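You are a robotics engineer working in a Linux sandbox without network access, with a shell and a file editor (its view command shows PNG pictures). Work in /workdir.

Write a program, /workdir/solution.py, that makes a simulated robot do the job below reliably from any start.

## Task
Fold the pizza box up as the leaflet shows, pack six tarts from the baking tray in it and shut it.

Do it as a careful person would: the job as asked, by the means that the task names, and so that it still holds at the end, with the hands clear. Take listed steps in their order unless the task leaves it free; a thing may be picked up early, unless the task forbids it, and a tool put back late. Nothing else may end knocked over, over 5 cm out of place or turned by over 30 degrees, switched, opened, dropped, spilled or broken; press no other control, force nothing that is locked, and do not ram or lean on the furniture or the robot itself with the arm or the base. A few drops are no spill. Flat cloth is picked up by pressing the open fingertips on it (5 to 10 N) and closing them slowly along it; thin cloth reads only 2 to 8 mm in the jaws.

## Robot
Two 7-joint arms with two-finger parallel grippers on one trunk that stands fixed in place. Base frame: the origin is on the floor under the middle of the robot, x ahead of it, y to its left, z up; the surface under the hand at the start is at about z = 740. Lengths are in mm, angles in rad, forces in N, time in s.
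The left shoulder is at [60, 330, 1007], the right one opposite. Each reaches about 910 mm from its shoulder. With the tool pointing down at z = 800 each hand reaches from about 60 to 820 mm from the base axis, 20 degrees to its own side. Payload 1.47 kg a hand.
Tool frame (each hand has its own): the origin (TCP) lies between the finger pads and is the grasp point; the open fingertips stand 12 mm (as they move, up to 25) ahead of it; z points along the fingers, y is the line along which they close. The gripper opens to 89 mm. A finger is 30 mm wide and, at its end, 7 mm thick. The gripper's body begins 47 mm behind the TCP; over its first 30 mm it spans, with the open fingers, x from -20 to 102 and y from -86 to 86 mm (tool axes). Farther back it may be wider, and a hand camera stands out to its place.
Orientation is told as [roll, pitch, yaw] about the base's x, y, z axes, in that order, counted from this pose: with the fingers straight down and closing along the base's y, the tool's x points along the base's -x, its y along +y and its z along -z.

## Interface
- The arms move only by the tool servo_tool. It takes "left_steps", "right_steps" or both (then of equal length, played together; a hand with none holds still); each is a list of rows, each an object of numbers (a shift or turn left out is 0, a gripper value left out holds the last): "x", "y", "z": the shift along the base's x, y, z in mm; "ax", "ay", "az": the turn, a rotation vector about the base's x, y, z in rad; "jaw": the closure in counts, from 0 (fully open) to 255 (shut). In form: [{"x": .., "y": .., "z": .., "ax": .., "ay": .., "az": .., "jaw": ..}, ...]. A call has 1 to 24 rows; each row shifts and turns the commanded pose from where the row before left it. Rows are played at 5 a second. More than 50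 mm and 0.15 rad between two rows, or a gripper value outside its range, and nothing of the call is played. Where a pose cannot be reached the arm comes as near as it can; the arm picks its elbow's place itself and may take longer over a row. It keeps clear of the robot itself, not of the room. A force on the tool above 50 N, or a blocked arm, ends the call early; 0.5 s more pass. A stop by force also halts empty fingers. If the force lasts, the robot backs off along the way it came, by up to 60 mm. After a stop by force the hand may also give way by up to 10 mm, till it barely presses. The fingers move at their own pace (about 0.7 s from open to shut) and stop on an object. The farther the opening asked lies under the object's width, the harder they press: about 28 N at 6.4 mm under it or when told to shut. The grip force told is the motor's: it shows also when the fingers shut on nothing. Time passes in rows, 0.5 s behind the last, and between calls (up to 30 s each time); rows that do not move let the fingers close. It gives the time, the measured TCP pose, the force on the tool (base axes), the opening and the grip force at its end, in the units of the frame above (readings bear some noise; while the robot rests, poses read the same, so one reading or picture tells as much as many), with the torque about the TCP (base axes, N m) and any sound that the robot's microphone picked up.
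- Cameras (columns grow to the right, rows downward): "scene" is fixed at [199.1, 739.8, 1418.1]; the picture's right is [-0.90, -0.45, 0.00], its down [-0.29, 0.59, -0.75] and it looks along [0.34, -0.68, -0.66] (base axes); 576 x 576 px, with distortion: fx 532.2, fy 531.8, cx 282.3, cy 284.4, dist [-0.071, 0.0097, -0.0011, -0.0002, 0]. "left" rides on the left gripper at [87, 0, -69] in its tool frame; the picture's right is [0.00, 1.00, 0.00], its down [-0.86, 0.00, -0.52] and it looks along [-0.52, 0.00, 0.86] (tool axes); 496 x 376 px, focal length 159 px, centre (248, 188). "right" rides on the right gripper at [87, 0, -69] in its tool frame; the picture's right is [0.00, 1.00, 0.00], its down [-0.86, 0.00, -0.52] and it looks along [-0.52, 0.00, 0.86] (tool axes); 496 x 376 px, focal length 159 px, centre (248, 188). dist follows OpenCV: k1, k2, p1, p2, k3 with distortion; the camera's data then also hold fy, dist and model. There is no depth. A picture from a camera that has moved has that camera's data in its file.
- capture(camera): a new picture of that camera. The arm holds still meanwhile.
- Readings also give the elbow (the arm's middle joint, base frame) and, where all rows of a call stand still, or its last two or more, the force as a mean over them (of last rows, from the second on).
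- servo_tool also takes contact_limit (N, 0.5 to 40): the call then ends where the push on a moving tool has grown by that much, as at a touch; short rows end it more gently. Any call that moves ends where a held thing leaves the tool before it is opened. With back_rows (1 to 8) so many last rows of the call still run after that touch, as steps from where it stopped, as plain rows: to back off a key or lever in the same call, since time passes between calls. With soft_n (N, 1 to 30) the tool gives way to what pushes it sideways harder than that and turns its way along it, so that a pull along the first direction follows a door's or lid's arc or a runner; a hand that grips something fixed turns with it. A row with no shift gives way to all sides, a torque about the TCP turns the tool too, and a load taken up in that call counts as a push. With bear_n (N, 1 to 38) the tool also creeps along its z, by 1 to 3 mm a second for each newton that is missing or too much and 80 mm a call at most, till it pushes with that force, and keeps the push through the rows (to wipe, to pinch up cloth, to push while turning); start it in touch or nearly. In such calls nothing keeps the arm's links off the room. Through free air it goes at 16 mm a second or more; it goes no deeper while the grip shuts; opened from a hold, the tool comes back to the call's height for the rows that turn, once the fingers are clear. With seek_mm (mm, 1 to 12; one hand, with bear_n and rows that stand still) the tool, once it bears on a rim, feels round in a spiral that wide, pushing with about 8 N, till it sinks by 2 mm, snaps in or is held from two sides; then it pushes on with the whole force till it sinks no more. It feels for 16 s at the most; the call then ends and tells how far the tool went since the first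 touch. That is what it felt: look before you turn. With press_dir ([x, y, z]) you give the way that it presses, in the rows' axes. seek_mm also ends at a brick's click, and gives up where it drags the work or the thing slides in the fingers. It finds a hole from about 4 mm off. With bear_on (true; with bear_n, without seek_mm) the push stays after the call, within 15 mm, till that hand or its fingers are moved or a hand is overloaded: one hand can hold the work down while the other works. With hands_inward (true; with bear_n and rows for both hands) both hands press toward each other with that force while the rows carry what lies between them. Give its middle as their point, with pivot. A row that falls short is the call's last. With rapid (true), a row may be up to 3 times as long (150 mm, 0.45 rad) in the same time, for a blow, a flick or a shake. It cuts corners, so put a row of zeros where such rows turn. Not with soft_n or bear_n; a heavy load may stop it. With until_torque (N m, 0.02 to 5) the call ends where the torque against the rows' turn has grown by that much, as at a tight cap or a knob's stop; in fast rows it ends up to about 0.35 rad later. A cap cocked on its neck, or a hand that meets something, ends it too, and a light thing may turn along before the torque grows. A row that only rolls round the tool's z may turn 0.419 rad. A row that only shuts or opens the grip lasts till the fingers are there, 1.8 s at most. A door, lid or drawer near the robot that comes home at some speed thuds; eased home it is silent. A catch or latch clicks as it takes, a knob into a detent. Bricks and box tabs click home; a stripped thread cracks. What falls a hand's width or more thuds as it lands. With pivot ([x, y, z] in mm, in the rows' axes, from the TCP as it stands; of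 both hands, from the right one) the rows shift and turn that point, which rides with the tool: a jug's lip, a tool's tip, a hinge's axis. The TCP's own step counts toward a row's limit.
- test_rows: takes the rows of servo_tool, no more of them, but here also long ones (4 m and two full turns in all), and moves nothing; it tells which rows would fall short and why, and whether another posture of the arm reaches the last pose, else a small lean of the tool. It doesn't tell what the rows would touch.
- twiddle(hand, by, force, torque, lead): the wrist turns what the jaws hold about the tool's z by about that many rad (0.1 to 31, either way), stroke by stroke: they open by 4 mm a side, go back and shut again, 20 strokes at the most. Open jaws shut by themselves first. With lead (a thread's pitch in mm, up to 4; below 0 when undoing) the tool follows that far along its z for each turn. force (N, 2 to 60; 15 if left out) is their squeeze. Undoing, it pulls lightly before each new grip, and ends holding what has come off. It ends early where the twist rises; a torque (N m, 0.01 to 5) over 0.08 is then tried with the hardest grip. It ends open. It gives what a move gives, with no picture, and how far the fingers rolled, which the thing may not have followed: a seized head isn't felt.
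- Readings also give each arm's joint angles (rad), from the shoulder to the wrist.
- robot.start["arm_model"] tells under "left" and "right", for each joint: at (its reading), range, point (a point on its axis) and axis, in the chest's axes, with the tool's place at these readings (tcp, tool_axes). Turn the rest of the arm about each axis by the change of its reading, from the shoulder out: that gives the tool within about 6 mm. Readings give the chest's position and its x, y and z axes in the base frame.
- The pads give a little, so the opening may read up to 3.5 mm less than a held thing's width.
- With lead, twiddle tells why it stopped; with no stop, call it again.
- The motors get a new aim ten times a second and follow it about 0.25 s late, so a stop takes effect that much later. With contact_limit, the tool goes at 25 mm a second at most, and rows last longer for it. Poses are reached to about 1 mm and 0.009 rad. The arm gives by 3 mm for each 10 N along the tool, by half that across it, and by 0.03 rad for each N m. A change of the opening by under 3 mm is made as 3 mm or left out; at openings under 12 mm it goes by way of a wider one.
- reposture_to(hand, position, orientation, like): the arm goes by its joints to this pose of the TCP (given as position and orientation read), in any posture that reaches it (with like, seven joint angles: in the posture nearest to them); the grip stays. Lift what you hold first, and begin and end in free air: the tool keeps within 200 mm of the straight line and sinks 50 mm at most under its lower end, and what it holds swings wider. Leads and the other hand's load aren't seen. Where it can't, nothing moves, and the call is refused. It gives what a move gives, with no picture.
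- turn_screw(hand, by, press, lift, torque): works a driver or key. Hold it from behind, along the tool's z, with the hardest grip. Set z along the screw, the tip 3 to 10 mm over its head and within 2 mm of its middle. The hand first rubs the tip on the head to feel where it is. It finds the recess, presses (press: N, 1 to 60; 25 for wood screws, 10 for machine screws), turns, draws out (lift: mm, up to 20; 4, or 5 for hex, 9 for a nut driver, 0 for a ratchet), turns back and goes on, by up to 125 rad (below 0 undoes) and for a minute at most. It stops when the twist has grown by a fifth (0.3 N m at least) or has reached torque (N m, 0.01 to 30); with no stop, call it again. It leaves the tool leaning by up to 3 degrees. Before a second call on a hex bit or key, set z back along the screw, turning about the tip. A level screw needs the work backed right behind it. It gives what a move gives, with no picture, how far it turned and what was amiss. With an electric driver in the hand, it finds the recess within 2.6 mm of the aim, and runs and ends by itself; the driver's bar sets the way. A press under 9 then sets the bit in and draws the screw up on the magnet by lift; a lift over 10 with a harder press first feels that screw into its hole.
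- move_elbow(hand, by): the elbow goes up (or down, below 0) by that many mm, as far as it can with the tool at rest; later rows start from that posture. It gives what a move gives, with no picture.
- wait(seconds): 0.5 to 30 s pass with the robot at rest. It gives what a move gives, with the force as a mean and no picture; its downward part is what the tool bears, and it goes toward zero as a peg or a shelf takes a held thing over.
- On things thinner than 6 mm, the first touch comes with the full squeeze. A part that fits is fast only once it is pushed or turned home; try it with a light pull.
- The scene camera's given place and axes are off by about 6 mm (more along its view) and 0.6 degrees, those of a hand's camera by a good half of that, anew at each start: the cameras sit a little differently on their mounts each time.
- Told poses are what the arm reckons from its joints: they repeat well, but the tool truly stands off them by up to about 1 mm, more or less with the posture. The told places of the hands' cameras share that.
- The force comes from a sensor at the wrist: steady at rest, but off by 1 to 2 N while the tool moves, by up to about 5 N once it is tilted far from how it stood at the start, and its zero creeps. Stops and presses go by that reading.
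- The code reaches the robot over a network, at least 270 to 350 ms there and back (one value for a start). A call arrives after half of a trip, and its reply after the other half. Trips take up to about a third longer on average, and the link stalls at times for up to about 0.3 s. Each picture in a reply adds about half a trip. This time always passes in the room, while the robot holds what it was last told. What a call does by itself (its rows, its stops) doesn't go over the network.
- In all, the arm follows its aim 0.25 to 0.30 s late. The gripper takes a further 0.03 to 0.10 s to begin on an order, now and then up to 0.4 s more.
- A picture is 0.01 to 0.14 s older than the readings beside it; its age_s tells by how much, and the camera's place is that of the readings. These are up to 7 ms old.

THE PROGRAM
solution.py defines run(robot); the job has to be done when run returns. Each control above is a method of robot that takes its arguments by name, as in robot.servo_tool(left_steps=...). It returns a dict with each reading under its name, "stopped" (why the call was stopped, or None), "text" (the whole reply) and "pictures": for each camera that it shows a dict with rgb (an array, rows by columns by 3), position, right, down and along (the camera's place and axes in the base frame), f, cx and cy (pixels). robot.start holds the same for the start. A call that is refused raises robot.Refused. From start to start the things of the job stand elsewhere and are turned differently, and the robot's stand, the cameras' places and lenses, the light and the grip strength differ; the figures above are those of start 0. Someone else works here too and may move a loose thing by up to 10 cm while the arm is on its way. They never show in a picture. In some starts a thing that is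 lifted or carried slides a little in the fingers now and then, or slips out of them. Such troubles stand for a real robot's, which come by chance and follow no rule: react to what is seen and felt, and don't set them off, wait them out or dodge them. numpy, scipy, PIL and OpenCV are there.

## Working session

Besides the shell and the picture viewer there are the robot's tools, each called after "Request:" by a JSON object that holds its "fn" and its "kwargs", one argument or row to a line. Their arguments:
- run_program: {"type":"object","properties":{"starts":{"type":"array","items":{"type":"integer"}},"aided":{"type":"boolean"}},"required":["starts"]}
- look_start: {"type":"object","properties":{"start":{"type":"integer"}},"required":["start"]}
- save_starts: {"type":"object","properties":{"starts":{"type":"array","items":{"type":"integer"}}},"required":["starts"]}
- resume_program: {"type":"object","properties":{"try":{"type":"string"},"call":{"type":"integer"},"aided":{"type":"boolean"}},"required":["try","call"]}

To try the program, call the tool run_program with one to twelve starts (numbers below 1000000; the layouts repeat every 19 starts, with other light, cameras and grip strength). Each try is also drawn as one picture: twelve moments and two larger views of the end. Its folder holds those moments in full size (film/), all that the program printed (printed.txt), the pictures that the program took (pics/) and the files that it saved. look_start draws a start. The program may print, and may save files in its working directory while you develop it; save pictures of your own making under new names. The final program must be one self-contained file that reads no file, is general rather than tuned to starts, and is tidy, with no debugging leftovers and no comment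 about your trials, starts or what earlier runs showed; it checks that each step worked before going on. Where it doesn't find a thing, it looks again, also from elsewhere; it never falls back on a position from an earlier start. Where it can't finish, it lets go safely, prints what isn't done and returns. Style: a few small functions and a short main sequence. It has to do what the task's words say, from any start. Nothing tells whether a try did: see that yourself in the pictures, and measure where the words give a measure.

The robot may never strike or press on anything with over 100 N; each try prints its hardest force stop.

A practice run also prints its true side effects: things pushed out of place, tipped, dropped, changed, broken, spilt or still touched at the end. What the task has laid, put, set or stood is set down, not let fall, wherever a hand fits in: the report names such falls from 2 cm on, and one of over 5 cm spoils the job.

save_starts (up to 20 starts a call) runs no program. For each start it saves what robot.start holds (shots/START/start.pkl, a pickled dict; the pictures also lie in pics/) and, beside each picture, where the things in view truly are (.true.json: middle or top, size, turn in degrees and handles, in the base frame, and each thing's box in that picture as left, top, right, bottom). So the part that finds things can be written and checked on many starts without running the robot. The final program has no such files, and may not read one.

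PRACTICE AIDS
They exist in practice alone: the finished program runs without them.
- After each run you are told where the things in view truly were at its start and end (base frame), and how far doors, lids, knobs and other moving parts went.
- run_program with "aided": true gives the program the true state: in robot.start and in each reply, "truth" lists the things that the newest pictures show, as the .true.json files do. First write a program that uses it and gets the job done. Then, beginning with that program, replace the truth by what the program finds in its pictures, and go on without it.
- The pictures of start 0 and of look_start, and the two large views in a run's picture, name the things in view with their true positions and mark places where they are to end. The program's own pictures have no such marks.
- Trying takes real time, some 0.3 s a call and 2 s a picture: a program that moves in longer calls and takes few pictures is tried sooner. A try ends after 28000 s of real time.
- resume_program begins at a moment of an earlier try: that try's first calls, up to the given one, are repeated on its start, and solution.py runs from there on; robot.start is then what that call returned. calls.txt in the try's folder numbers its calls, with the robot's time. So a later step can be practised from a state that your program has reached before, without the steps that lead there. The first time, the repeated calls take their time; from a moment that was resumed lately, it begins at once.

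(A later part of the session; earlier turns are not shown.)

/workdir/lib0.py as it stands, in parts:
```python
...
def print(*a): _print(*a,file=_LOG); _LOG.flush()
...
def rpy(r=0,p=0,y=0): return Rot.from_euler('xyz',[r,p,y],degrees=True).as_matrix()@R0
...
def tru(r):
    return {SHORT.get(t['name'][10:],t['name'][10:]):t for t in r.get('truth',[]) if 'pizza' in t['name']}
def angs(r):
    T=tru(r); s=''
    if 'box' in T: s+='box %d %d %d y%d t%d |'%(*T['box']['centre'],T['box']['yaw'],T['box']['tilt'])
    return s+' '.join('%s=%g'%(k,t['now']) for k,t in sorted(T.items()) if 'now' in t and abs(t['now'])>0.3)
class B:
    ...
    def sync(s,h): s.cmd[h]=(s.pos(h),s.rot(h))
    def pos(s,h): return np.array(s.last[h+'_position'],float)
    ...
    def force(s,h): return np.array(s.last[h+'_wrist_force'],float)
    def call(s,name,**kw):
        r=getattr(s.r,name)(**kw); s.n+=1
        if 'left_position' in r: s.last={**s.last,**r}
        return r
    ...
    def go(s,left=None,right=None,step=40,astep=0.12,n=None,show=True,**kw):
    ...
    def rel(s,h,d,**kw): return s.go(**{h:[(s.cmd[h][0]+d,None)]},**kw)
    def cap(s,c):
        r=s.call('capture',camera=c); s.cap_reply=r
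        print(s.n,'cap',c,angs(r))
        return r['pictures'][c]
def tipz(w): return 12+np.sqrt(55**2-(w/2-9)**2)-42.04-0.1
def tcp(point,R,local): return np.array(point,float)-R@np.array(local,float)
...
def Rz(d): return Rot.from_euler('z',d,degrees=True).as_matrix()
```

```bash
cd /workdir; ls; ls runs exp; cat lib0.py; cat lg mont; cat geo.py
```

```text
exp
geo.py
lg
lib0.py
mont
pics
runs
shots
solution.py
start0
tmp
exp:
e1.py
e2.py
e3.py
e4.py
e5.py
e6.py

runs:
002_start0
003_start0
004_start0
005_start0
006_start0
007_start0
008_start0
009_start0
010_start0
011_start0
012_start0
013_start0
014_start0
015_start0
016_start0
import numpy as np, cv2, time
from scipy.spatial.transform import Rotation as Rot
np.set_printoptions(precision=1,suppress=True,linewidth=200)
_LOG=open('log.txt','w'); _print=print
def print(*a): _print(*a,file=_LOG); _LOG.flush()
R0=np.diag([-1.,1,-1])
def rpy(r=0,p=0,y=0): return Rot.from_euler('xyz',[r,p,y],degrees=True).as_matrix()@R0
SHORT={'left side':'LS','right side':'RS','left front ear':'LF','right front ear':'RF','left back ear':'LB','right back ear':'RB','front wall':'FW','wall top':'WT','inner wall':'IW','back wall':'BW','lid':'LID','left lid wing':'LW','right lid wing':'RW','lid flap':'FL','':'box'}
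def tru(r):
    return {SHORT.get(t['name'][10:],t['name'][10:]):t for t in r.get('truth',[]) if 'pizza' in t['name']}
def angs(r):
    T=tru(r); s=''
    if 'box' in T: s+='box %d %d %d y%d t%d |'%(*T['box']['centre'],T['box']['yaw'],T['box']['tilt'])
    return s+' '.join('%s=%g'%(k,t['now']) for k,t in sorted(T.items()) if 'now' in t and abs(t['now'])>0.3)
class B:
    def __init__(s,robot):
        s.r=robot; s.last=robot.start; s.n=0; s.cmd={}
        for h in ('left','right'): s.sync(h)
    def sync(s,h): s.cmd[h]=(s.pos(h),s.rot(h))
    def pos(s,h): return np.array(s.last[h+'_position'],float)
    def rot(s,h): return Rot.from_euler('xyz',s.last[h+'_orientation']).as_matrix()@R0
    def force(s,h): return np.array(s.last[h+'_wrist_force'],float)
    def call(s,name,**kw):
        r=getattr(s.r,name)(**kw); s.n+=1
        if 'left_position' in r: s.last={**s.last,**r}
        return r
    def rows(s,h,path,step=40,astep=0.12,n=None):
        p,R=s.cmd[h]; out=[]
        for w in path:
            q=p if w[0] is None else np.array(w[0],float); Q=R if w[1] is None else w[1]
            rv=Rot.from_matrix(Q@R.T).as_rotvec()
            k=n or max(1,int(np.ceil(max(np.linalg.norm(q-p)/step,np.linalg.norm(rv)/astep))))
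            for i in range(k):
                row=dict(zip(['x','y','z','ax','ay','az'],[float(v) for v in np.r_[(q-p)/k,rv/k]]))
                if len(w)>2 and w[2] is not None: row['jaw']=w[2]
                out.append(row)
            p,R=q,Q
        s.cmd[h]=(p,R)
        return out
    def go(s,left=None,right=None,step=40,astep=0.12,n=None,show=True,**kw):
        hands=[h for h,p in (('left',left),('right',right)) if p]
        rows={h+'_steps':s.rows(h,p,step,astep,n) for h,p in (('left',left),('right',right)) if p}
        m=max(len(v) for v in rows.values())
        for v in rows.values(): v+= [{'x':0.}]*(m-len(v))
        for i in range(0,m,24):
            r=s.call('servo_tool',**{k:v[i:i+24] for k,v in rows.items()},**kw)
            if r['stopped']: break
        for h in hands:
            if r['stopped'] or 'bear_n' in kw or 'soft_n' in kw: s.sync(h)
            if show: print(s.n,h[0],s.pos(h),'e',s.pos(h)-s.cmd[h][0],'F',s.force(h),'w',r[h+'_width'],(r['stopped'] or '')[:70], r.get('sound',''),angs(r))
        return r
    def rel(s,h,d,**kw): return s.go(**{h:[(s.cmd[h][0]+d,None)]},**kw)
    def cap(s,c):
        r=s.call('capture',camera=c); s.cap_reply=r
        print(s.n,'cap',c,angs(r))
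        return r['pictures'][c]
def tipz(w): return 12+np.sqrt(55**2-(w/2-9)**2)-42.04-0.1
def tcp(point,R,local): return np.array(point,float)-R@np.array(local,float)
def Ry(d): return Rot.from_euler('y',d,degrees=True).as_matrix()
def Rx(d): return Rot.from_euler('x',d,degrees=True).as_matrix()
def Rz(d): return Rot.from_euler('z',d,degrees=True).as_matrix()
#!/bin/bash
d=$(ls -d /workdir/runs/* | tail -1); echo $d; cat $d/log.txt; tail -20 $d/printed.txt
#!/usr/bin/env python3
import sys,glob,cv2,numpy as np
# mont [run] [cols] [scale]
runs=sorted(glob.glob('/workdir/runs/*'))
a=sys.argv[1:]
run=runs[-1] if not a or a[0]=='-' else [r for r in runs if r.split('/')[-1].startswith(a[0])][0]
cols=int(a[1]) if len(a)>1 else 3; sc=float(a[2]) if len(a)>2 else 1.2
f=[x for x in sorted(glob.glob(run+'/pics/*.png')) if '/000_' not in x]
if len(a)>3: f=eval('f['+a[3]+']') if ':' in a[3] else [f[int(i)] for i in a[3].split(',')]
W,H=int(496*sc),int(376*sc); ims=[]
for x in f:
    im=cv2.imread(x)
    if 'scene' not in x: im=im[::-1,::-1]
    s=min(W/im.shape[1],H/im.shape[0]); im=cv2.resize(im,None,fx=s,fy=s,interpolation=cv2.INTER_CUBIC)
    im=(255*(im/255.)**0.7).astype('u1')
    o=np.zeros((H,W,3),'u1'); o[:im.shape[0],:im.shape[1]]=im[:H,:W]; cv2.putText(o,x.split('/')[-1][:-4],(3,15),0,0.5,(0,0,255),1); ims.append(o)
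while len(ims)%cols: ims.append(np.zeros((H,W,3),'u1'))
cv2.imwrite('/workdir/tmp/a.png',np.vstack([np.hstack(ims[i:i+cols]) for i in range(0,len(ims),cols)]))
import numpy as np, cv2, json, pickle
def cam_axes(p): return np.array([p['right'],p['down'],p['along']],float)
def K(p): return np.array([[p['f'],0,p['cx']],[0,p.get('fy',p['f']),p['cy']],[0,0,1.]])
def project(p,P):
    P=np.asarray(P,float).reshape(-1,3); Q=(P-np.array(p['position']))@cam_axes(p).T
    x=Q[:,:2]/Q[:,2:3]
    if p.get('dist') is not None:
        k1,k2,p1,p2,k3=p['dist']; r2=(x**2).sum(1); a,b=x[:,0],x[:,1]
        s=1+k1*r2+k2*r2**2+k3*r2**3
        x=np.c_[a*s+2*p1*a*b+p2*(r2+2*a*a), b*s+p1*(r2+2*b*b)+2*p2*a*b]
    return x*[p['f'],p.get('fy',p['f'])]+[p['cx'],p['cy']]
def ray(p,uv):
    uv=np.asarray(uv,float).reshape(-1,1,2)
    x=cv2.undistortPoints(uv,K(p),np.array(p.get('dist',[0]*5),float)).reshape(-1,2)
    return np.c_[x,np.ones(len(x))]@cam_axes(p)
def onz(p,uv,z):
    d=ray(p,uv); o=np.array(p['position']); return o+d*((z-o[2])/d[:,2:3])
def load(path):
    p=json.load(open(path.replace('.png','.json'))); p['rgb']=cv2.imread(path)[:,:,::-1].copy(); return p
def rectify(p,O,U,V,nu,nv):
    u,v=np.meshgrid(np.arange(nu),np.arange(nv))
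    P=np.array(O)+u[...,None]*np.array(U)+v[...,None]*np.array(V)
    m=project(p,P).reshape(nv,nu,2).astype('f4')
    return cv2.remap(np.ascontiguousarray(p['rgb']),m[...,0],m[...,1],cv2.INTER_CUBIC)
```

```bash
cd /workdir; cat exp/e14.py 2>/dev/null; echo ------; cat exp/e16.py 2>/dev/null; ls -la exp; cat shots/0/pics/*scene*.true.json | head -100
```

```text
------
total 32
drwxr-xr-x 2 agent agent 4096 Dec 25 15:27 .
drwxr-xr-x 8 agent agent 4096 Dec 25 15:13 ..
-rw-r--r-- 1 agent agent  727 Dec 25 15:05 e1.py
-rw-r--r-- 1 agent agent  621 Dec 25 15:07 e2.py
-rw-r--r-- 1 agent agent 1379 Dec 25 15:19 e3.py
-rw-r--r-- 1 agent agent  924 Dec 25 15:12 e4.py
-rw-r--r-- 1 agent agent  760 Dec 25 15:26 e5.py
-rw-r--r-- 1 agent agent  656 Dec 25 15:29 e6.py
{"time_s": 0.0, "things": [{"name": "pizza box", "centre": [590.0, 131.0, 741.0], "size": [193.0, 203.0, 3.0], "yaw": 0.0, "tilt": 0, "foot_top_z": [740.0, 743.0], "box": [164, 260, 311, 360]}, {"name": "tart", "centre": [659.0, -205.0, 754.0], "size": [52.0, 52.0, 20.0], "yaw": 14.0, "tilt": 0, "foot_top_z": [744.0, 763.0], "box": [275, 192, 299, 209]}, {"name": "pizza box inside", "top": [590.0, 132.0, 743.0], "size": [166.0, 166.0], "yaw": 0.0}, {"name": "tart", "centre": [661.0, -122.0, 754.0], "size": [52.0, 52.0, 20.0], "yaw": -43.0, "tilt": 0, "foot_top_z": [744.0, 763.0], "box": [257, 209, 281, 228]}, {"name": "tart", "centre": [493.0, -118.0, 754.0], "size": [52.0, 52.0, 20.0], "yaw": 89.0, "tilt": 0, "foot_top_z": [744.0, 763.0], "box": [328, 230, 353, 250]}, {"name": "tart", "centre": [577.0, -120.0, 754.0], "size": [52.0, 52.0, 20.0], "yaw": -157.0, "tilt": 0, "foot_top_z": [744.0, 763.0], "box": [292, 219, 317, 239]}, {"name": "tart", "centre": [491.0, -201.0, 754.0], "size": [52.0, 52.0, 20.0], "yaw":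 146.0, "tilt": 0, "foot_top_z": [744.0, 763.0], "box": [343, 211, 368, 230]}, {"name": "tart", "centre": [575.0, -203.0, 754.0], "size": [52.0, 52.0, 20.0], "yaw": -100.0, "tilt": 0, "foot_top_z": [744.0, 763.0], "box": [309, 200, 333, 219]}, {"name": "pizza box left side", "centre": [471.0, 130.0, 741.0], "moves": "turns", "axis": [0.0, 1.0, 0.0], "pivot": [494.0, 130.0, 741.0], "now": 0.0, "shut_open": [90.0, 0.0], "box": [262, 288, 332, 369]}, {"name": "baking tray", "centre": [576.0, -162.0, 744.0], "size": [165.0, 260.0, 8.0], "yaw": 89.0, "tilt": 0, "foot_top_z": [740.0, 748.0], "box": [245, 192, 380, 261]}, {"name": "pizza box left front ear", "centre": [472.0, 3.0, 741.0], "handles": [[481.0, -19.0, 741.0]], "moves": "turns", "axis": [-1.0, 0.0, 0.0], "pivot": [471.0, 32.0, 741.0], "now": -0.0, "shut_open": [90.0, 0.0], "box": [312, 271, 339, 294]}, {"name": "pizza box left back ear", "centre": [471.0, 254.0, 741.0], "handles": [[480.0, 273.0, 741.0]], "moves": "turns", "axis": [1.0, 0.0, 0.0], "pivot": [470.0, 228.0, 741.0], "now": 0.0, "shut_open": [90.0, 0.0], "box": [248, 359, 285, 390]}, {"name": "rinse arm", "centre": [655.0, -360.0, 762.0], "size": [240.0, 24.0, 20.0], "yaw": 0.0, "tilt": 0, "foot_top_z": [752.0, 772.0], "box": [272, 156, 363, 185]}, {"name": "wash nozzle", "centre": [545.0, -515.0, 764.0], "size": [16.0, 16.0, 23.0], "yaw": -90.0, "tilt": 0, "foot_top_z": [753.0, 776.0], "box": [375, 146, 382, 154]}, {"name": "wash arm", "centre": [655.0, -435.0, 764.0], "size": [240.0, 30.0, 24.0], "yaw": 0.0, "tilt": 0, "foot_top_z": [752.0, 776.0], "box": [285, 143, 374, 172]}, {"name": "pizza box front wall", "centre": [591.0, 6.0, 741.0], "moves": "turns", "axis": [-1.0, 0.0, 0.0], "pivot": [591.0, 29.0, 741.0], "now": -0.0, "shut_open": [90.0, 0.0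], "box": [224, 247, 321, 287]}]}
```

```bash
cd /workdir; for f in exp/e3.py exp/e5.py exp/e6.py; do echo "--- $f"; cat $f; done; cat runs/014_start0/log.txt | head -60; ls runs/002_start0/pics
```

```text
--- exp/e3.py
def run(robot):
    b=B(robot)
    b.rel('right',[0,0,15]); b.go(right=[([610,60,772],rpy(45,0,0))])
    r=b.go(right=[(None,None)],n=6,bear_n=33,bear_on=True,press_dir=[-0.5,-0.3,-1])
    r=b.call('wait',seconds=1); print(b.force('right'),angs(r))
    tz=tipz(88.7); A=np.array([-15,-47.6,tz]); Bp=np.array([-15,47.6,tz])
    def ori(yaw,roll,pitch=0): return Ry(pitch)@Rz(yaw)@Rx(roll)@R0
    y=160; xe=tru(r)['box']['centre'][0]-142
    R=ori(4,1.5)
    b.go(left=[(tcp([xe-6,y-47,770],R,A),R,0)])
    b.go(left=[(tcp([xe-4,y-47,740],R,A),R,0)],step=10)
    ov=8
    b.go(left=[(tcp([xe+ov,y-47,740],R,A),R,0)],step=6); print(b.force('right'))
    R=ori(4,-3.5)
    b.go(left=[(tcp([xe+ov,y-47,748.5],R,A),R,0)],n=2)
    R1=ori(0,-3.5); R2=ori(-3,-3.5)
    b.go(left=[(tcp([xe+ov,y-47,748.5],R1,A),R1,0),(tcp([xe+ov,y+47,742.7],R2,Bp),R2,0)],n=1)
    for th in (15,22,30,45,60,75):
        t=np.radians(th); R=ori(0,0,0)
        b.go(left=[(tcp([xe+45.5*(1-np.cos(t))+ov,y+47,740+45.5*np.sin(t)-6-th/10],R,Bp),R)],n=2); print(b.force('right'))
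    b.cap('left')
    R=ori(0,0,0)
    for x in (480,497,505,515,525):
        b.go(left=[(tcp([x,y+47,740+(30 if x<510 else 20)],R,Bp),R)],n=3)
        b.go(left=[(tcp([450,y+47,760],R,Bp),R)],n=5)
    b.cap('left')
    r=b.call('wait',seconds=10); print(angs(r))
    r=b.call('wait',seconds=30); print(angs(r))
    b.cap('scene')
--- exp/e5.py
def run(robot):
    b=B(robot); r=robot.start
    tz=tipz(0)
    A=np.array([-15,0,tz]); R=rpy(0,0,0)
    y=125; xe=tru(r)['box']['centre'][0]-142
    for pitch,ov in ((0,8),(0,12),(-2,8)):
        R=rpy(0,pitch,0)
        b.go(left=[(tcp([xe-4,y,760],R,A),R)])
        b.go(left=[(tcp([xe-4,y,739.5],R,A),R)],step=10)
        b.go(left=[(tcp([xe+ov,y,741],R,A),R)],step=4)
        def P(th,dz=3):
            t=np.radians(th); return (tcp([xe+ov+45.5*(1-np.cos(t)),y,740+dz+45.5*np.sin(t)],R,A),None)
        for t in list(range(0,30,3))+list(range(30,70,6)):
            r=b.go(left=[P(t)],n=1)
            if b.force('left')[0]>-2: break
        b.rel('left',[-30,0,0],n=4)
        if tru(b.last)['LS']['now']>10: break
    b.cap('left')
    b.cap('scene')
--- exp/e6.py
def run(robot):
    b=B(robot); r=robot.start
    tz=tipz(0)
    A=np.array([-15,0,tz]); R=rpy(0,0,0)
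    y=125; xh=tru(r)['box']['centre'][0]-96.5
    def Q(x,z): return (tcp([xh+x,y,740+z],R,A),R)
    x,z=20,30
    for k in range(3):
        b.go(left=[Q(x-10,z),Q(x,z)],n=3)
        b.go(left=[Q(x-15,z+4),Q(-40,25)],n=4)
    for k in range(3):
        b.go(left=[Q(x-10,z),Q(x,z)],n=3)
        r=b.call('wait',seconds=(5,30,30)[k]); print(angs(r),b.force('left'))
        b.go(left=[Q(x-15,z+4),Q(-40,25)],n=4)
    for x in (-15,-10,-5,0,5,10,15):
        b.go(left=[Q(x,30)],n=2)
    for x in (10,5,0,-5,-10,-15,-20):
        b.go(left=[Q(x,30)],n=2)
1 l [429.1 125.3 785. ] e [0.1 0.3 0.9] F [-0.1  0.  -0.1] w 0.0   box 590 131 741 y0 t0 |
2 l [429.2 125.2 764.4] e [0.2 0.2 0.8] F [0.2 0.1 0.3] w 0.0   box 590 131 741 y0 t0 |
3 l [433.9 125.2 764.5] e [-7.1  0.2 -0.6] F [-13.6   1.6   5.8] w 0.0   box 590 130 741 y0 t0 |
4 l [433.9 125.2 764.6] e [-7.1  0.2 -2.5] F [-10.8  -1.3   0. ] w 0.0   box 590 130 741 y0 t0 |
5 l [434.1 125.2 766.4] e [-7.   0.2 -3.1] F [-10.3   0.2  -1.1] w 0.0   box 590 130 741 y0 t0 |LS=2.5
6 l [434.3 125.  768.5] e [-6.9  0.  -3.4] F [-10.1  -0.2  -1.7] w 0.0   box 590 130 741 y0 t0 |LS=5.3
7 l [434.5 125.2 770.5] e [-7.1  0.2 -3.7] F [-9.7  0.1 -2.4] w 0.0   box 590 130 741 y0 t0 |LS=7.8
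8 l [434.9 125.3 772.9] e [-7.1  0.3 -3.7] F [-9.6 -0.1 -3.1] w 0.0   box 590 130 741 y0 t0 |LS=10.9
9 l [442.6 125.2 779.9] e [0.  0.2 1. ] F [-0.3  0.2 -0.4] w 0.0   box 590 130 741 y0 t0 |
10 l [412.6 125.  779.8] e [0.  0.  0.9] F [0.  0.  0.1] w 0.0   box 590 130 741 y0 t0 |
11 l [429.1 125.4 784.9] e [0.1 0.4 0.8] F [ 0.3 -0.1  0. ] w 0.0   box 590 130 741 y0 t0 |
12 l [429.2 124.9 764.5] e [ 0.2 -0.1  0.9] F [0.  0.1 0.4] w 0.0   box 590 130 741 y0 t0 |
13 l [433.9 125.4 764.5] e [-11.1   0.4  -0.6] F [-18.7   0.8   7.7] w 0.0   box 590 130 741 y0 t0 |
14 l [434.  125.4 764.6] e [-11.    0.4  -2.5] F [-17.   -0.1   3.4] w 0.0   box 590 130 741 y0 t0 |
15 l [434.3 125.4 765.2] e [-10.8   0.4  -4.3] F [-15.1  -0.8  -0.3] w 0.0   box 590 130 741 y0 t0 |LS=0.7
16 l [434.3 125.4 767.6] e [-10.9   0.4  -4.3] F [-14.8  -1.2  -0.8] w 0.0   box 590 130 741 y0 t0 |LS=3.7
17 l [434.5 125.2 769.4] e [-11.1   0.2  -4.8] F [-15.4  -0.6  -1.8] w 0.0   box 590 130 741 y0 t0 |LS=6.2
18 l [435.  125.4 771.7] e [-11.    0.4  -4.9] F [-14.9  -0.2  -1.8] w 0.0   box 590 130 741 y0 t0 |LS=8.8
19 l [435.6 125.3 773.9] e [-11.    0.3  -5. ] F [-15.8  -0.7  -2.3] w 0.0   box 590 130 741 y0 t0 |LS=11.9
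20 l [436.1 125.3 775.9] e [-11.1   0.3  -5.3] F [-15.9  -0.6  -2.7] w 0.0   box 590 130 741 y0 t0 |LS=14.6
21 l [436.6 125.3 778. ] e [-11.4   0.3  -5.4] F [-16.1  -0.5  -2. ] w 0.0   box 590 130 741 y0 t0 |LS=17.5
22 l [437.8 125.4 781.2] e [-11.1   0.4  -4.4] F [-15.9  -0.4  -0.8] w 0.0   box 590 130 741 y0 t0 |LS=21.3
23 l [438.7 125.2 783.5] e [-11.3   0.2  -4.3] F [-16.5  -0.2   0.3] w 0.0   box 590 130 741 y0 t0 |LS=24.5
24 l [440.5 125.5 786.9] e [-10.6   0.5  -3. ] F [-16.8   0.6   2.2] w 0.0   box 591 130 741 y0 t0 |LS=29.6
25 l [444.5 125.4 793.2] e [-9.2  0.4 -0.7] F [-16.3   0.8   5.5] w 0.0   box 591 130 741 y0 t0 |LS=39.2
26 l [449.9 125.3 798.8] e [-6.8  0.3  1.2] F [-14.4   2.3   8. ] w 0.0   box 591 130 741 y0 t0 |LS=49.5
27 l [455.2 125.4 803. ] e [-4.9  0.4  2.1] F [-10.7   2.1   7.1] w 0.0   box 591 130 741 y0 t0 |LS=58.2
28 l [464.7 125.8 805.5] e [0.9 0.8 1.6] F [ 0.4  0.2 -0.7] w 0.0   box 591 130 741 y0 t0 |LS=28.3
29 l [434.  125.4 804.4] e [0.2 0.4 0.5] F [0.2 0.1 0.4] w 0.0   box 591 130 741 y0 t0 |LS=28.3
30 cap left box 591 130 741 y0 t0 |LS=28.3
31 cap scene box 591 130 741 y0 t0 |LS=28.3
000_left.json
000_left.png
000_right.json
000_right.png
000_scene.json
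000_scene.png
002_left.json
002_left.png
004_left.json
004_left.png
007_left.json
007_left.png
009_left.json
009_left.png
012_left.json
012_left.png
014_left.json
014_left.png
018_left.json
018_left.png
021_left.json
021_left.png
023_left.json
023_left.png
027_right.json
027_right.png
030_right.json
030_right.png
032_right.json
032_right.png
035_right.json
035_right.png
036_scene.json
036_scene.png
```

View /workdir/start0/pics/000_scene.png

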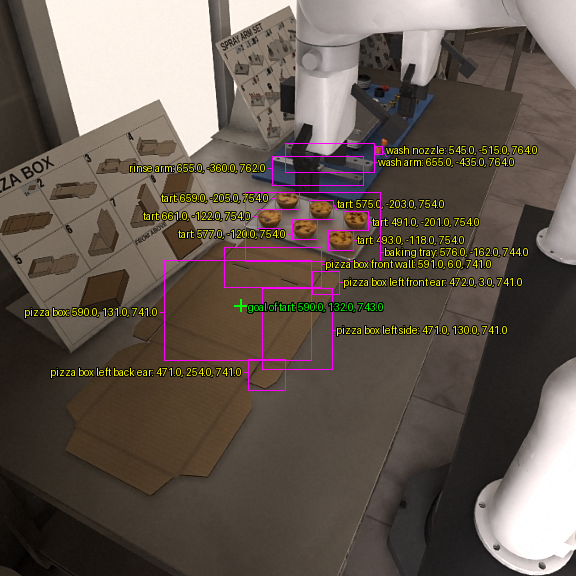

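View /workdir/runs/002_start0/pics/002_left.png

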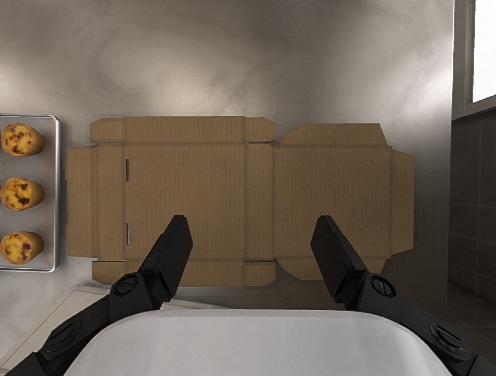

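```bash
cd /workdir; cat > lib1.py <<'EOF'
TZ=tipz(0); TIP=np.array([0,0,TZ])
class Fr:
    def __init__(s,x,y,yaw): s.o=np.array([x,y,740.]); s.yaw=yaw; s.R=Rz(yaw)
    def __call__(s,u,v,h): return s.o+s.R@np.array([u,v,h],float)
    def ori(s,r=0,p=0,y=0): return s.R@rpy(r,p,y)
def frame(b):
    t=tru(b.last)['box']; return Fr(t['centre'][0],t['centre'][1],t['yaw'])
def W(point,R,jaw=255,local=TIP): return (tcp(point,R,local),R,jaw)
def low(R):
    "height of the tip centre over its lowest corner"
    return 15*abs(R[2,0])+6.5*abs(R[2,1])
def drag(b,F,G,depth=10):
    pts={'right':(0,-70),'left':(0,170)}; Rs={'right':rpy(30,0,0),'left':rpy(-30,0,0)}
    def at(F,h): return {k:[W(F(*pts[k],h+low(Rs[k])),Rs[k])] for k in pts}
    b.go(**at(F,40)); b.go(**at(F,2.7-depth),n=5)
    n=max(4,int(np.linalg.norm(G.o-F.o)/15),int(abs(G.yaw-F.yaw)/3))
    path={k:[] for k in pts}
    for t in np.arange(1,n+1)/n:
        o=F.o+(G.o-F.o)*t; a=at(Fr(o[0],o[1],F.yaw+(G.yaw-F.yaw)*t),2.7-depth)
        for k in pts: path[k]+=a[k]
    b.go(**path,n=1)
    b.go(**at(G,100),step=15)
def hold(b,h,F,u,v,tilt=35,n=33,pd=None):
    s=1 if h=='right' else -1
    R=F.ori(s*tilt,0,0)
    b.go(**{h:[W(F(u,v,80),R),W(F(u,v,low(R)+1),R)]},step=25,show=False)
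    b.go(**{h:[(None,None)]},n=6,bear_n=n,bear_on=True,press_dir=pd or [-0.3,-0.2*s,-1])
def unhold(b,h,up=110):
    b.go(**{h:[(b.pos(h)+[0,0,45],None)]},n=3,show=False); b.go(**{h:[(None,None)]},n=1,show=False); b.sync(h)
    b.rel(h,[0,0,up-25])
def side(b,h,F,s,v=50,ov=12,dwell=8,fin=(27,23)):
    R=F.ori(); L=45.5
    def Q(d,z): return W(F(s*(96.5+d+15),v,z),R)
    b.go(**{h:[Q(L+6,90),Q(L+6,15)]},show=False); b.go(**{h:[Q(L+5,-0.5)]},n=3,show=False)
    b.go(**{h:[Q(L-ov,0.5)]},n=4)
    path=[Q(L*np.cos(t)-ov,3+L*np.sin(t)) for t in np.radians([0,3,6,9,12,15,18,21,24,28])]
    b.go(**{h:path},n=1)
    b.go(**{h:[Q(24,25),Q(16,25),Q(8,25),Q(0,25),Q(-10,25),Q(-20,25),Q(-fin[0],fin[1])]},n=1)
    r=b.call('wait',seconds=dwell); print('dwell',angs(r),b.force(h))
    b.go(**{h:[Q(-10,30),Q(20,40),Q(25,90)]},step=15)
def ear(b,h,F,su,sv,end=170,r=30,z=6,dwell=0):
    R=F.ori()
    def Q(phi,z):
        c,s=np.cos(np.radians(phi)),np.sin(np.radians(phi)); k=6.5*abs(s)+15*abs(c)+1.35
        a,bb=r*c+k*s, r*s-k*c
        return W(F(su*(96.5-bb),sv*(98.5+a),z),R)
    st=lambda z: W(F(su*(96.5+40),sv*(98.5+r),z),R)
    b.go(**{h:[st(80),st(z)]},show=False)
    b.go(**{h:[Q(p,z) for p in np.linspace(0,end,13)]},step=15)
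    if dwell: b.call('wait',seconds=dwell)
    b.go(**{h:[Q(p,z) for p in (140,110,80,65)]+[Q(65,80)]},step=20)
EOF
cat > exp/e7.py <<'EOF'
def run(robot):
    b=B(robot)
    F=frame(b); drag(b,F,Fr(450,175,0)); b.cap('scene'); b.rel('left',[0,0,1]); F=frame(b)
    hold(b,'right',F,0,-25)
    side(b,'left',F,-1); side(b,'left',F,1)
    b.cap('scene'); b.cap('left')
    ear(b,'left',F,1,1); ear(b,'left',F,-1,1)
    b.cap('scene'); b.cap('left')
EOF
cat lib0.py lib1.py exp/e7.py > solution.py
```

```text
(no output)
```

Request:
{"fn": "run_program", "kwargs": {
  "starts": [0],
  "aided": true
}}

```text
start 0: the program ran to its end; ended at 80 s after 32 calls; force stops 2, the hardest at 50 N; side effects: pizza box is still touched; picture: runs/017_start0/film.png
truly, at the start (base frame, mm): pizza box middle [590.0, 131.0, 741.0], turned 0.0 degrees; tart middle [659.0, -205.0, 754.0], turned 14.0 degrees; pizza box inside top [590.0, 132.0, 743.0], turned 0.0 degrees; tart middle [661.0, -122.0, 754.0], turned -43.0 degrees; tart middle [493.0, -118.0, 754.0], turned 89.0 degrees; tart middle [577.0, -120.0, 754.0], turned -157.0 degrees; tart middle [491.0, -201.0, 754.0], turned 146.0 degrees; tart middle [575.0, -203.0, 754.0], turned -100.0 degrees; pizza box left side middle [471.0, 130.0, 741.0], turned to 0.0 degrees (shut 90.0, open 0.0); baking tray middle [576.0, -162.0, 744.0], turned 89.0 degrees; pizza box left front ear middle [472.0, 3.0, 741.0], turned to -0.0 degrees (shut 90.0, open 0.0); pizza box left back ear middle [471.0, 254.0, 741.0], turned to 0.0 degrees (shut 90.0, open 0.0); rinse arm middle [655.0, -360.0, 762.0], turned 0.0 degrees; wash nozzle middle [545.0, -515.0, 764.0], turned -90.0 degrees; wash arm middle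 [655.0, -435.0, 764.0], turned 0.0 degrees; pizza box front wall middle [591.0, 6.0, 741.0], turned to -0.0 degrees (shut 90.0, open 0.0)
truly, at the end (base frame, mm): pizza box middle [587.0, 137.0, 741.0], turned -2.0 degrees; pizza box inside top [587.0, 138.0, 743.0], turned -2.0 degrees; tart middle [577.0, -120.0, 754.0], turned -157.0 degrees; pizza box front wall middle [582.0, 12.0, 742.0], turned to 0.1 degrees (shut 90.0, open 0.0); pizza box left back ear middle [472.0, 264.0, 742.0], turned to 0.0 degrees (shut 90.0, open 0.0); pizza box wall top middle [581.0, -13.0, 742.0], turned to -0.0 degrees (shut 90.0, open 0.0); pizza box left side middle [467.0, 141.0, 742.0], turned to 1.2 degrees (shut 90.0, open 0.0); pizza box back wall middle [591.0, 261.0, 741.0], turned to 0.0 degrees (shut 90.0, open 0.0); pizza box right side middle [706.0, 133.0, 741.0], turned to 0.0 degrees (shut 90.0, open 0.0); pizza box inner wall middle [581.0, -39.0, 742.0], turned to -0.0 degrees (shut 90.0, open 0.0); pizza box left front ear middle [463.0, 14.0, 742.0], turned to 0.0 degrees (shut 90.0, open 0.0); pizza box right front ear middle [701.0, 6.0, 742.0], turned to 0.0 degrees (shut 90.0, open 0.0); pizza box left lid wing middle [485.0, 387.0, 742.0], turned to 0.9 degrees (shut 90.0, open 0.0); pizza box lid middle [595.0, 380.0, 741.0], turned to -0.0 degrees (shut 90.0, open 0.0); pizza box right back ear middle [710.0, 256.0, 742.0], turned to 0.1 degrees (shut 90.0, open 0.0); pizza box right lid wing middle [704.0, 379.0, 742.0], turned to 0.7 degrees (shut 90.0, open 0.0)
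truly, parts that move: pizza box left side turns from 90 (shut) to 0 (open) degrees: 0 at the start, 0 to 1.2 on the way, 1.2 at the end; pizza box left front ear turns from 90 (shut) to 0 (open) degrees: -0 at the start, -0 to -0 on the way, 0 at the end; pizza box left back ear turns from 90 (shut) to 0 (open) degrees: 0 at the start, 0 to 0 on the way, 0 at the end; pizza box front wall turns from 90 (shut) to 0 (open) degrees: -0 at the start, -0 to 0.1 on the way, 0.1 at the end; pizza box back wall turns from 90 (shut) to 0 (open) degrees: -0 at the start, -0 to -0 on the way, 0 at the end; pizza box lid turns from 90 (shut) to 0 (open) degrees: 0 at the start, 0 to 0.1 on the way, -0 at the end; pizza box wall top turns from 90 (shut) to 0 (open) degrees: 0 at the start, 0 to 0 on the way, -0 at the end; pizza box inner wall turns from 90 (shut) to 0 (open) degrees: 0 at the start, 0 to 0 on the way, -0 at the end
```

```bash
cd /workdir; ./lg; ./mont - 3 1.2
```

```text
/workdir/runs/017_start0
1 l [590.5 313.  803.6] e [ 0.5 -0.1 -0.5] F [0.1 0.1 0. ] w 0.0   box 590 131 741 y0 t0 |
1 r [589.8  47.9 803.7] e [-0.2 -1.  -0.4] F [ 0.1 -0.4 -0.2] w 0.0   box 590 131 741 y0 t0 |
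2 l [591.  312.8 765. ] e [ 1.  -0.3  8.2] F [-5.7  2.6 15.6] w 0.0   box 591 131 741 y0 t0 |
2 r [590.1  49.7 765.8] e [0.1 0.8 9. ] F [-4.1 -4.5 14.5] w 0.0   box 591 131 741 y0 t0 |
3 l [572.  321.7 765.8] e [0. 0. 0.] F [-0.9  0.3  2.6] w 0.0 stopped in row 4 (left hand): the force on the tool passed its limit a  box 577 138 741 y0 t0 |LW=1
3 r [575.2  52.9 767.4] e [0. 0. 0.] F [ 0.2 -1.1  1.1] w 0.0 stopped in row 4 (left hand): the force on the tool passed its limit a  box 577 138 741 y0 t0 |LW=1
4 l [449.8 356.  863.6] e [-0.2 -1.1 -0.5] F [ 0.  -0.3  0.1] w 0.0   box 577 138 742 y0 t0 |LW=1
4 r [446.6  94.6 863. ] e [-3.4  1.7 -1.1] F [-0.2 -0.1  0.7] w 0.0   box 577 138 742 y0 t0 |LW=1
5 cap scene box 577 138 742 y0 t0 |LW=1
6 l [450.6 356.2 864.6] e [ 0.6 -0.9 -0.5] F [ 0.2 -0.1  0.1] w 0.0   box 577 138 742 y0 t0 |LW=1
8 r [574.  100.8 764.6] e [0. 0. 0.] F [-1.  -2.  34.6] w 0.0   box 577 138 741 y0 t0 |LW=1
11 l [430.9 188.6 764.6] e [-1.1  0.6 -0. ] F [-3.9  1.   1.8] w 0.0   box 586 136 741 y-2 t0 |
12 l [438.2 188.8 788.5] e [0.9 0.8 0. ] F [-0.3  0.1  0.1] w 0.0   box 586 136 741 y-2 t0 |LS=1.2
13 l [493.3 188.4 786.2] e [ 0.8  0.4 -0.9] F [ 0.   0.  -0.2] w 0.0   box 586 136 741 y-2 t0 |LS=1.2
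dwell box 586 136 741 y-2 t0 |LS=1.2 [0.1 0.1 0. ]
15 l [441.  188.4 853.9] e [ 0.5  0.4 -0.2] F [0.2 0.4 0.2] w 0.0   box 586 136 741 y-2 t0 |LS=1.2
18 l [724.8 188.6 767.7] e [2.8 0.6 3.1] F [ 2.2 -0.7  4.2] w 0.0   box 586 136 741 y-2 t0 |LS=1.2
19 l [722.5 188.6 772.1] e [0. 0. 0.] F [0.3 0.2 0.1] w 0.0 stopped in row 4 (left hand): the held thing left the tool; the comman  box 586 136 741 y-2 t0 |LS=1.2
20 l [661.9 187.2 786.1] e [ 0.4 -0.8 -1. ] F [0.3 0.1 0. ] w 0.0   box 586 136 741 y-2 t0 |LS=1.2
dwell box 586 136 741 y-2 t0 |LS=1.2 [0.4 0.2 0. ]
22 l [713.5 187.4 853.9] e [ 0.  -0.6 -0.2] F [ 0.2  0.  -0.1] w 0.0   box 586 136 741 y-2 t0 |LS=1.2
23 cap scene box 586 136 741 y-2 t0 |LS=1.2
24 cap left box 586 136 741 y-2 t0 |LS=1.2
26 l [651.3 209.2 769.3] e [-0.  -0.8 -0.8] F [-0.2  0.4  0. ] w 0.0   box 586 136 741 y-2 t0 |LS=1.2
27 l [652.4 260.8 843.3] e [ 0.3 -0.7 -0.8] F [ 0.   0.2 -0.1] w 0.0   box 586 136 741 y-2 t0 |LS=1.2
29 l [502.1 209.6 769. ] e [-0.6 -0.4 -1.1] F [0.3 0.6 0.1] w 0.0   box 586 137 741 y-2 t0 |LS=1.2
30 l [501.7 260.6 844. ] e [-0.2 -0.9 -0.1] F [0.1 0.4 0. ] w 0.0   box 587 137 741 y-2 t0 |LS=1.2
31 cap scene box 587 137 741 y-2 t0 |LS=1.2
32 cap left box 587 137 741 y-2 t0 |LS=1.2
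```

```bash
cd /workdir; cut -c1-420 runs/017_start0/calls.txt | head -24
```

```text
1 3.7 s servo_tool
2 5.5 s servo_tool
3 6.9 s servo_tool
4 10.0 s servo_tool
5 10.2 s capture
6 11.4 s servo_tool
7 14.3 s servo_tool
8 16.3 s servo_tool
9 18.7 s servo_tool
10 20.4 s servo_tool
11 22.0 s servo_tool
12 24.8 s servo_tool
13 27.1 s servo_tool
14 35.9 s wait
15 38.5 s servo_tool
16 42.1 s servo_tool
17 43.6 s servo_tool
18 45.2 s servo_tool
19 47.0 s servo_tool
20 50.0 s servo_tool
21 58.8 s wait
22 61.5 s servo_tool
23 61.7 s capture
24 62.1 s capture
```

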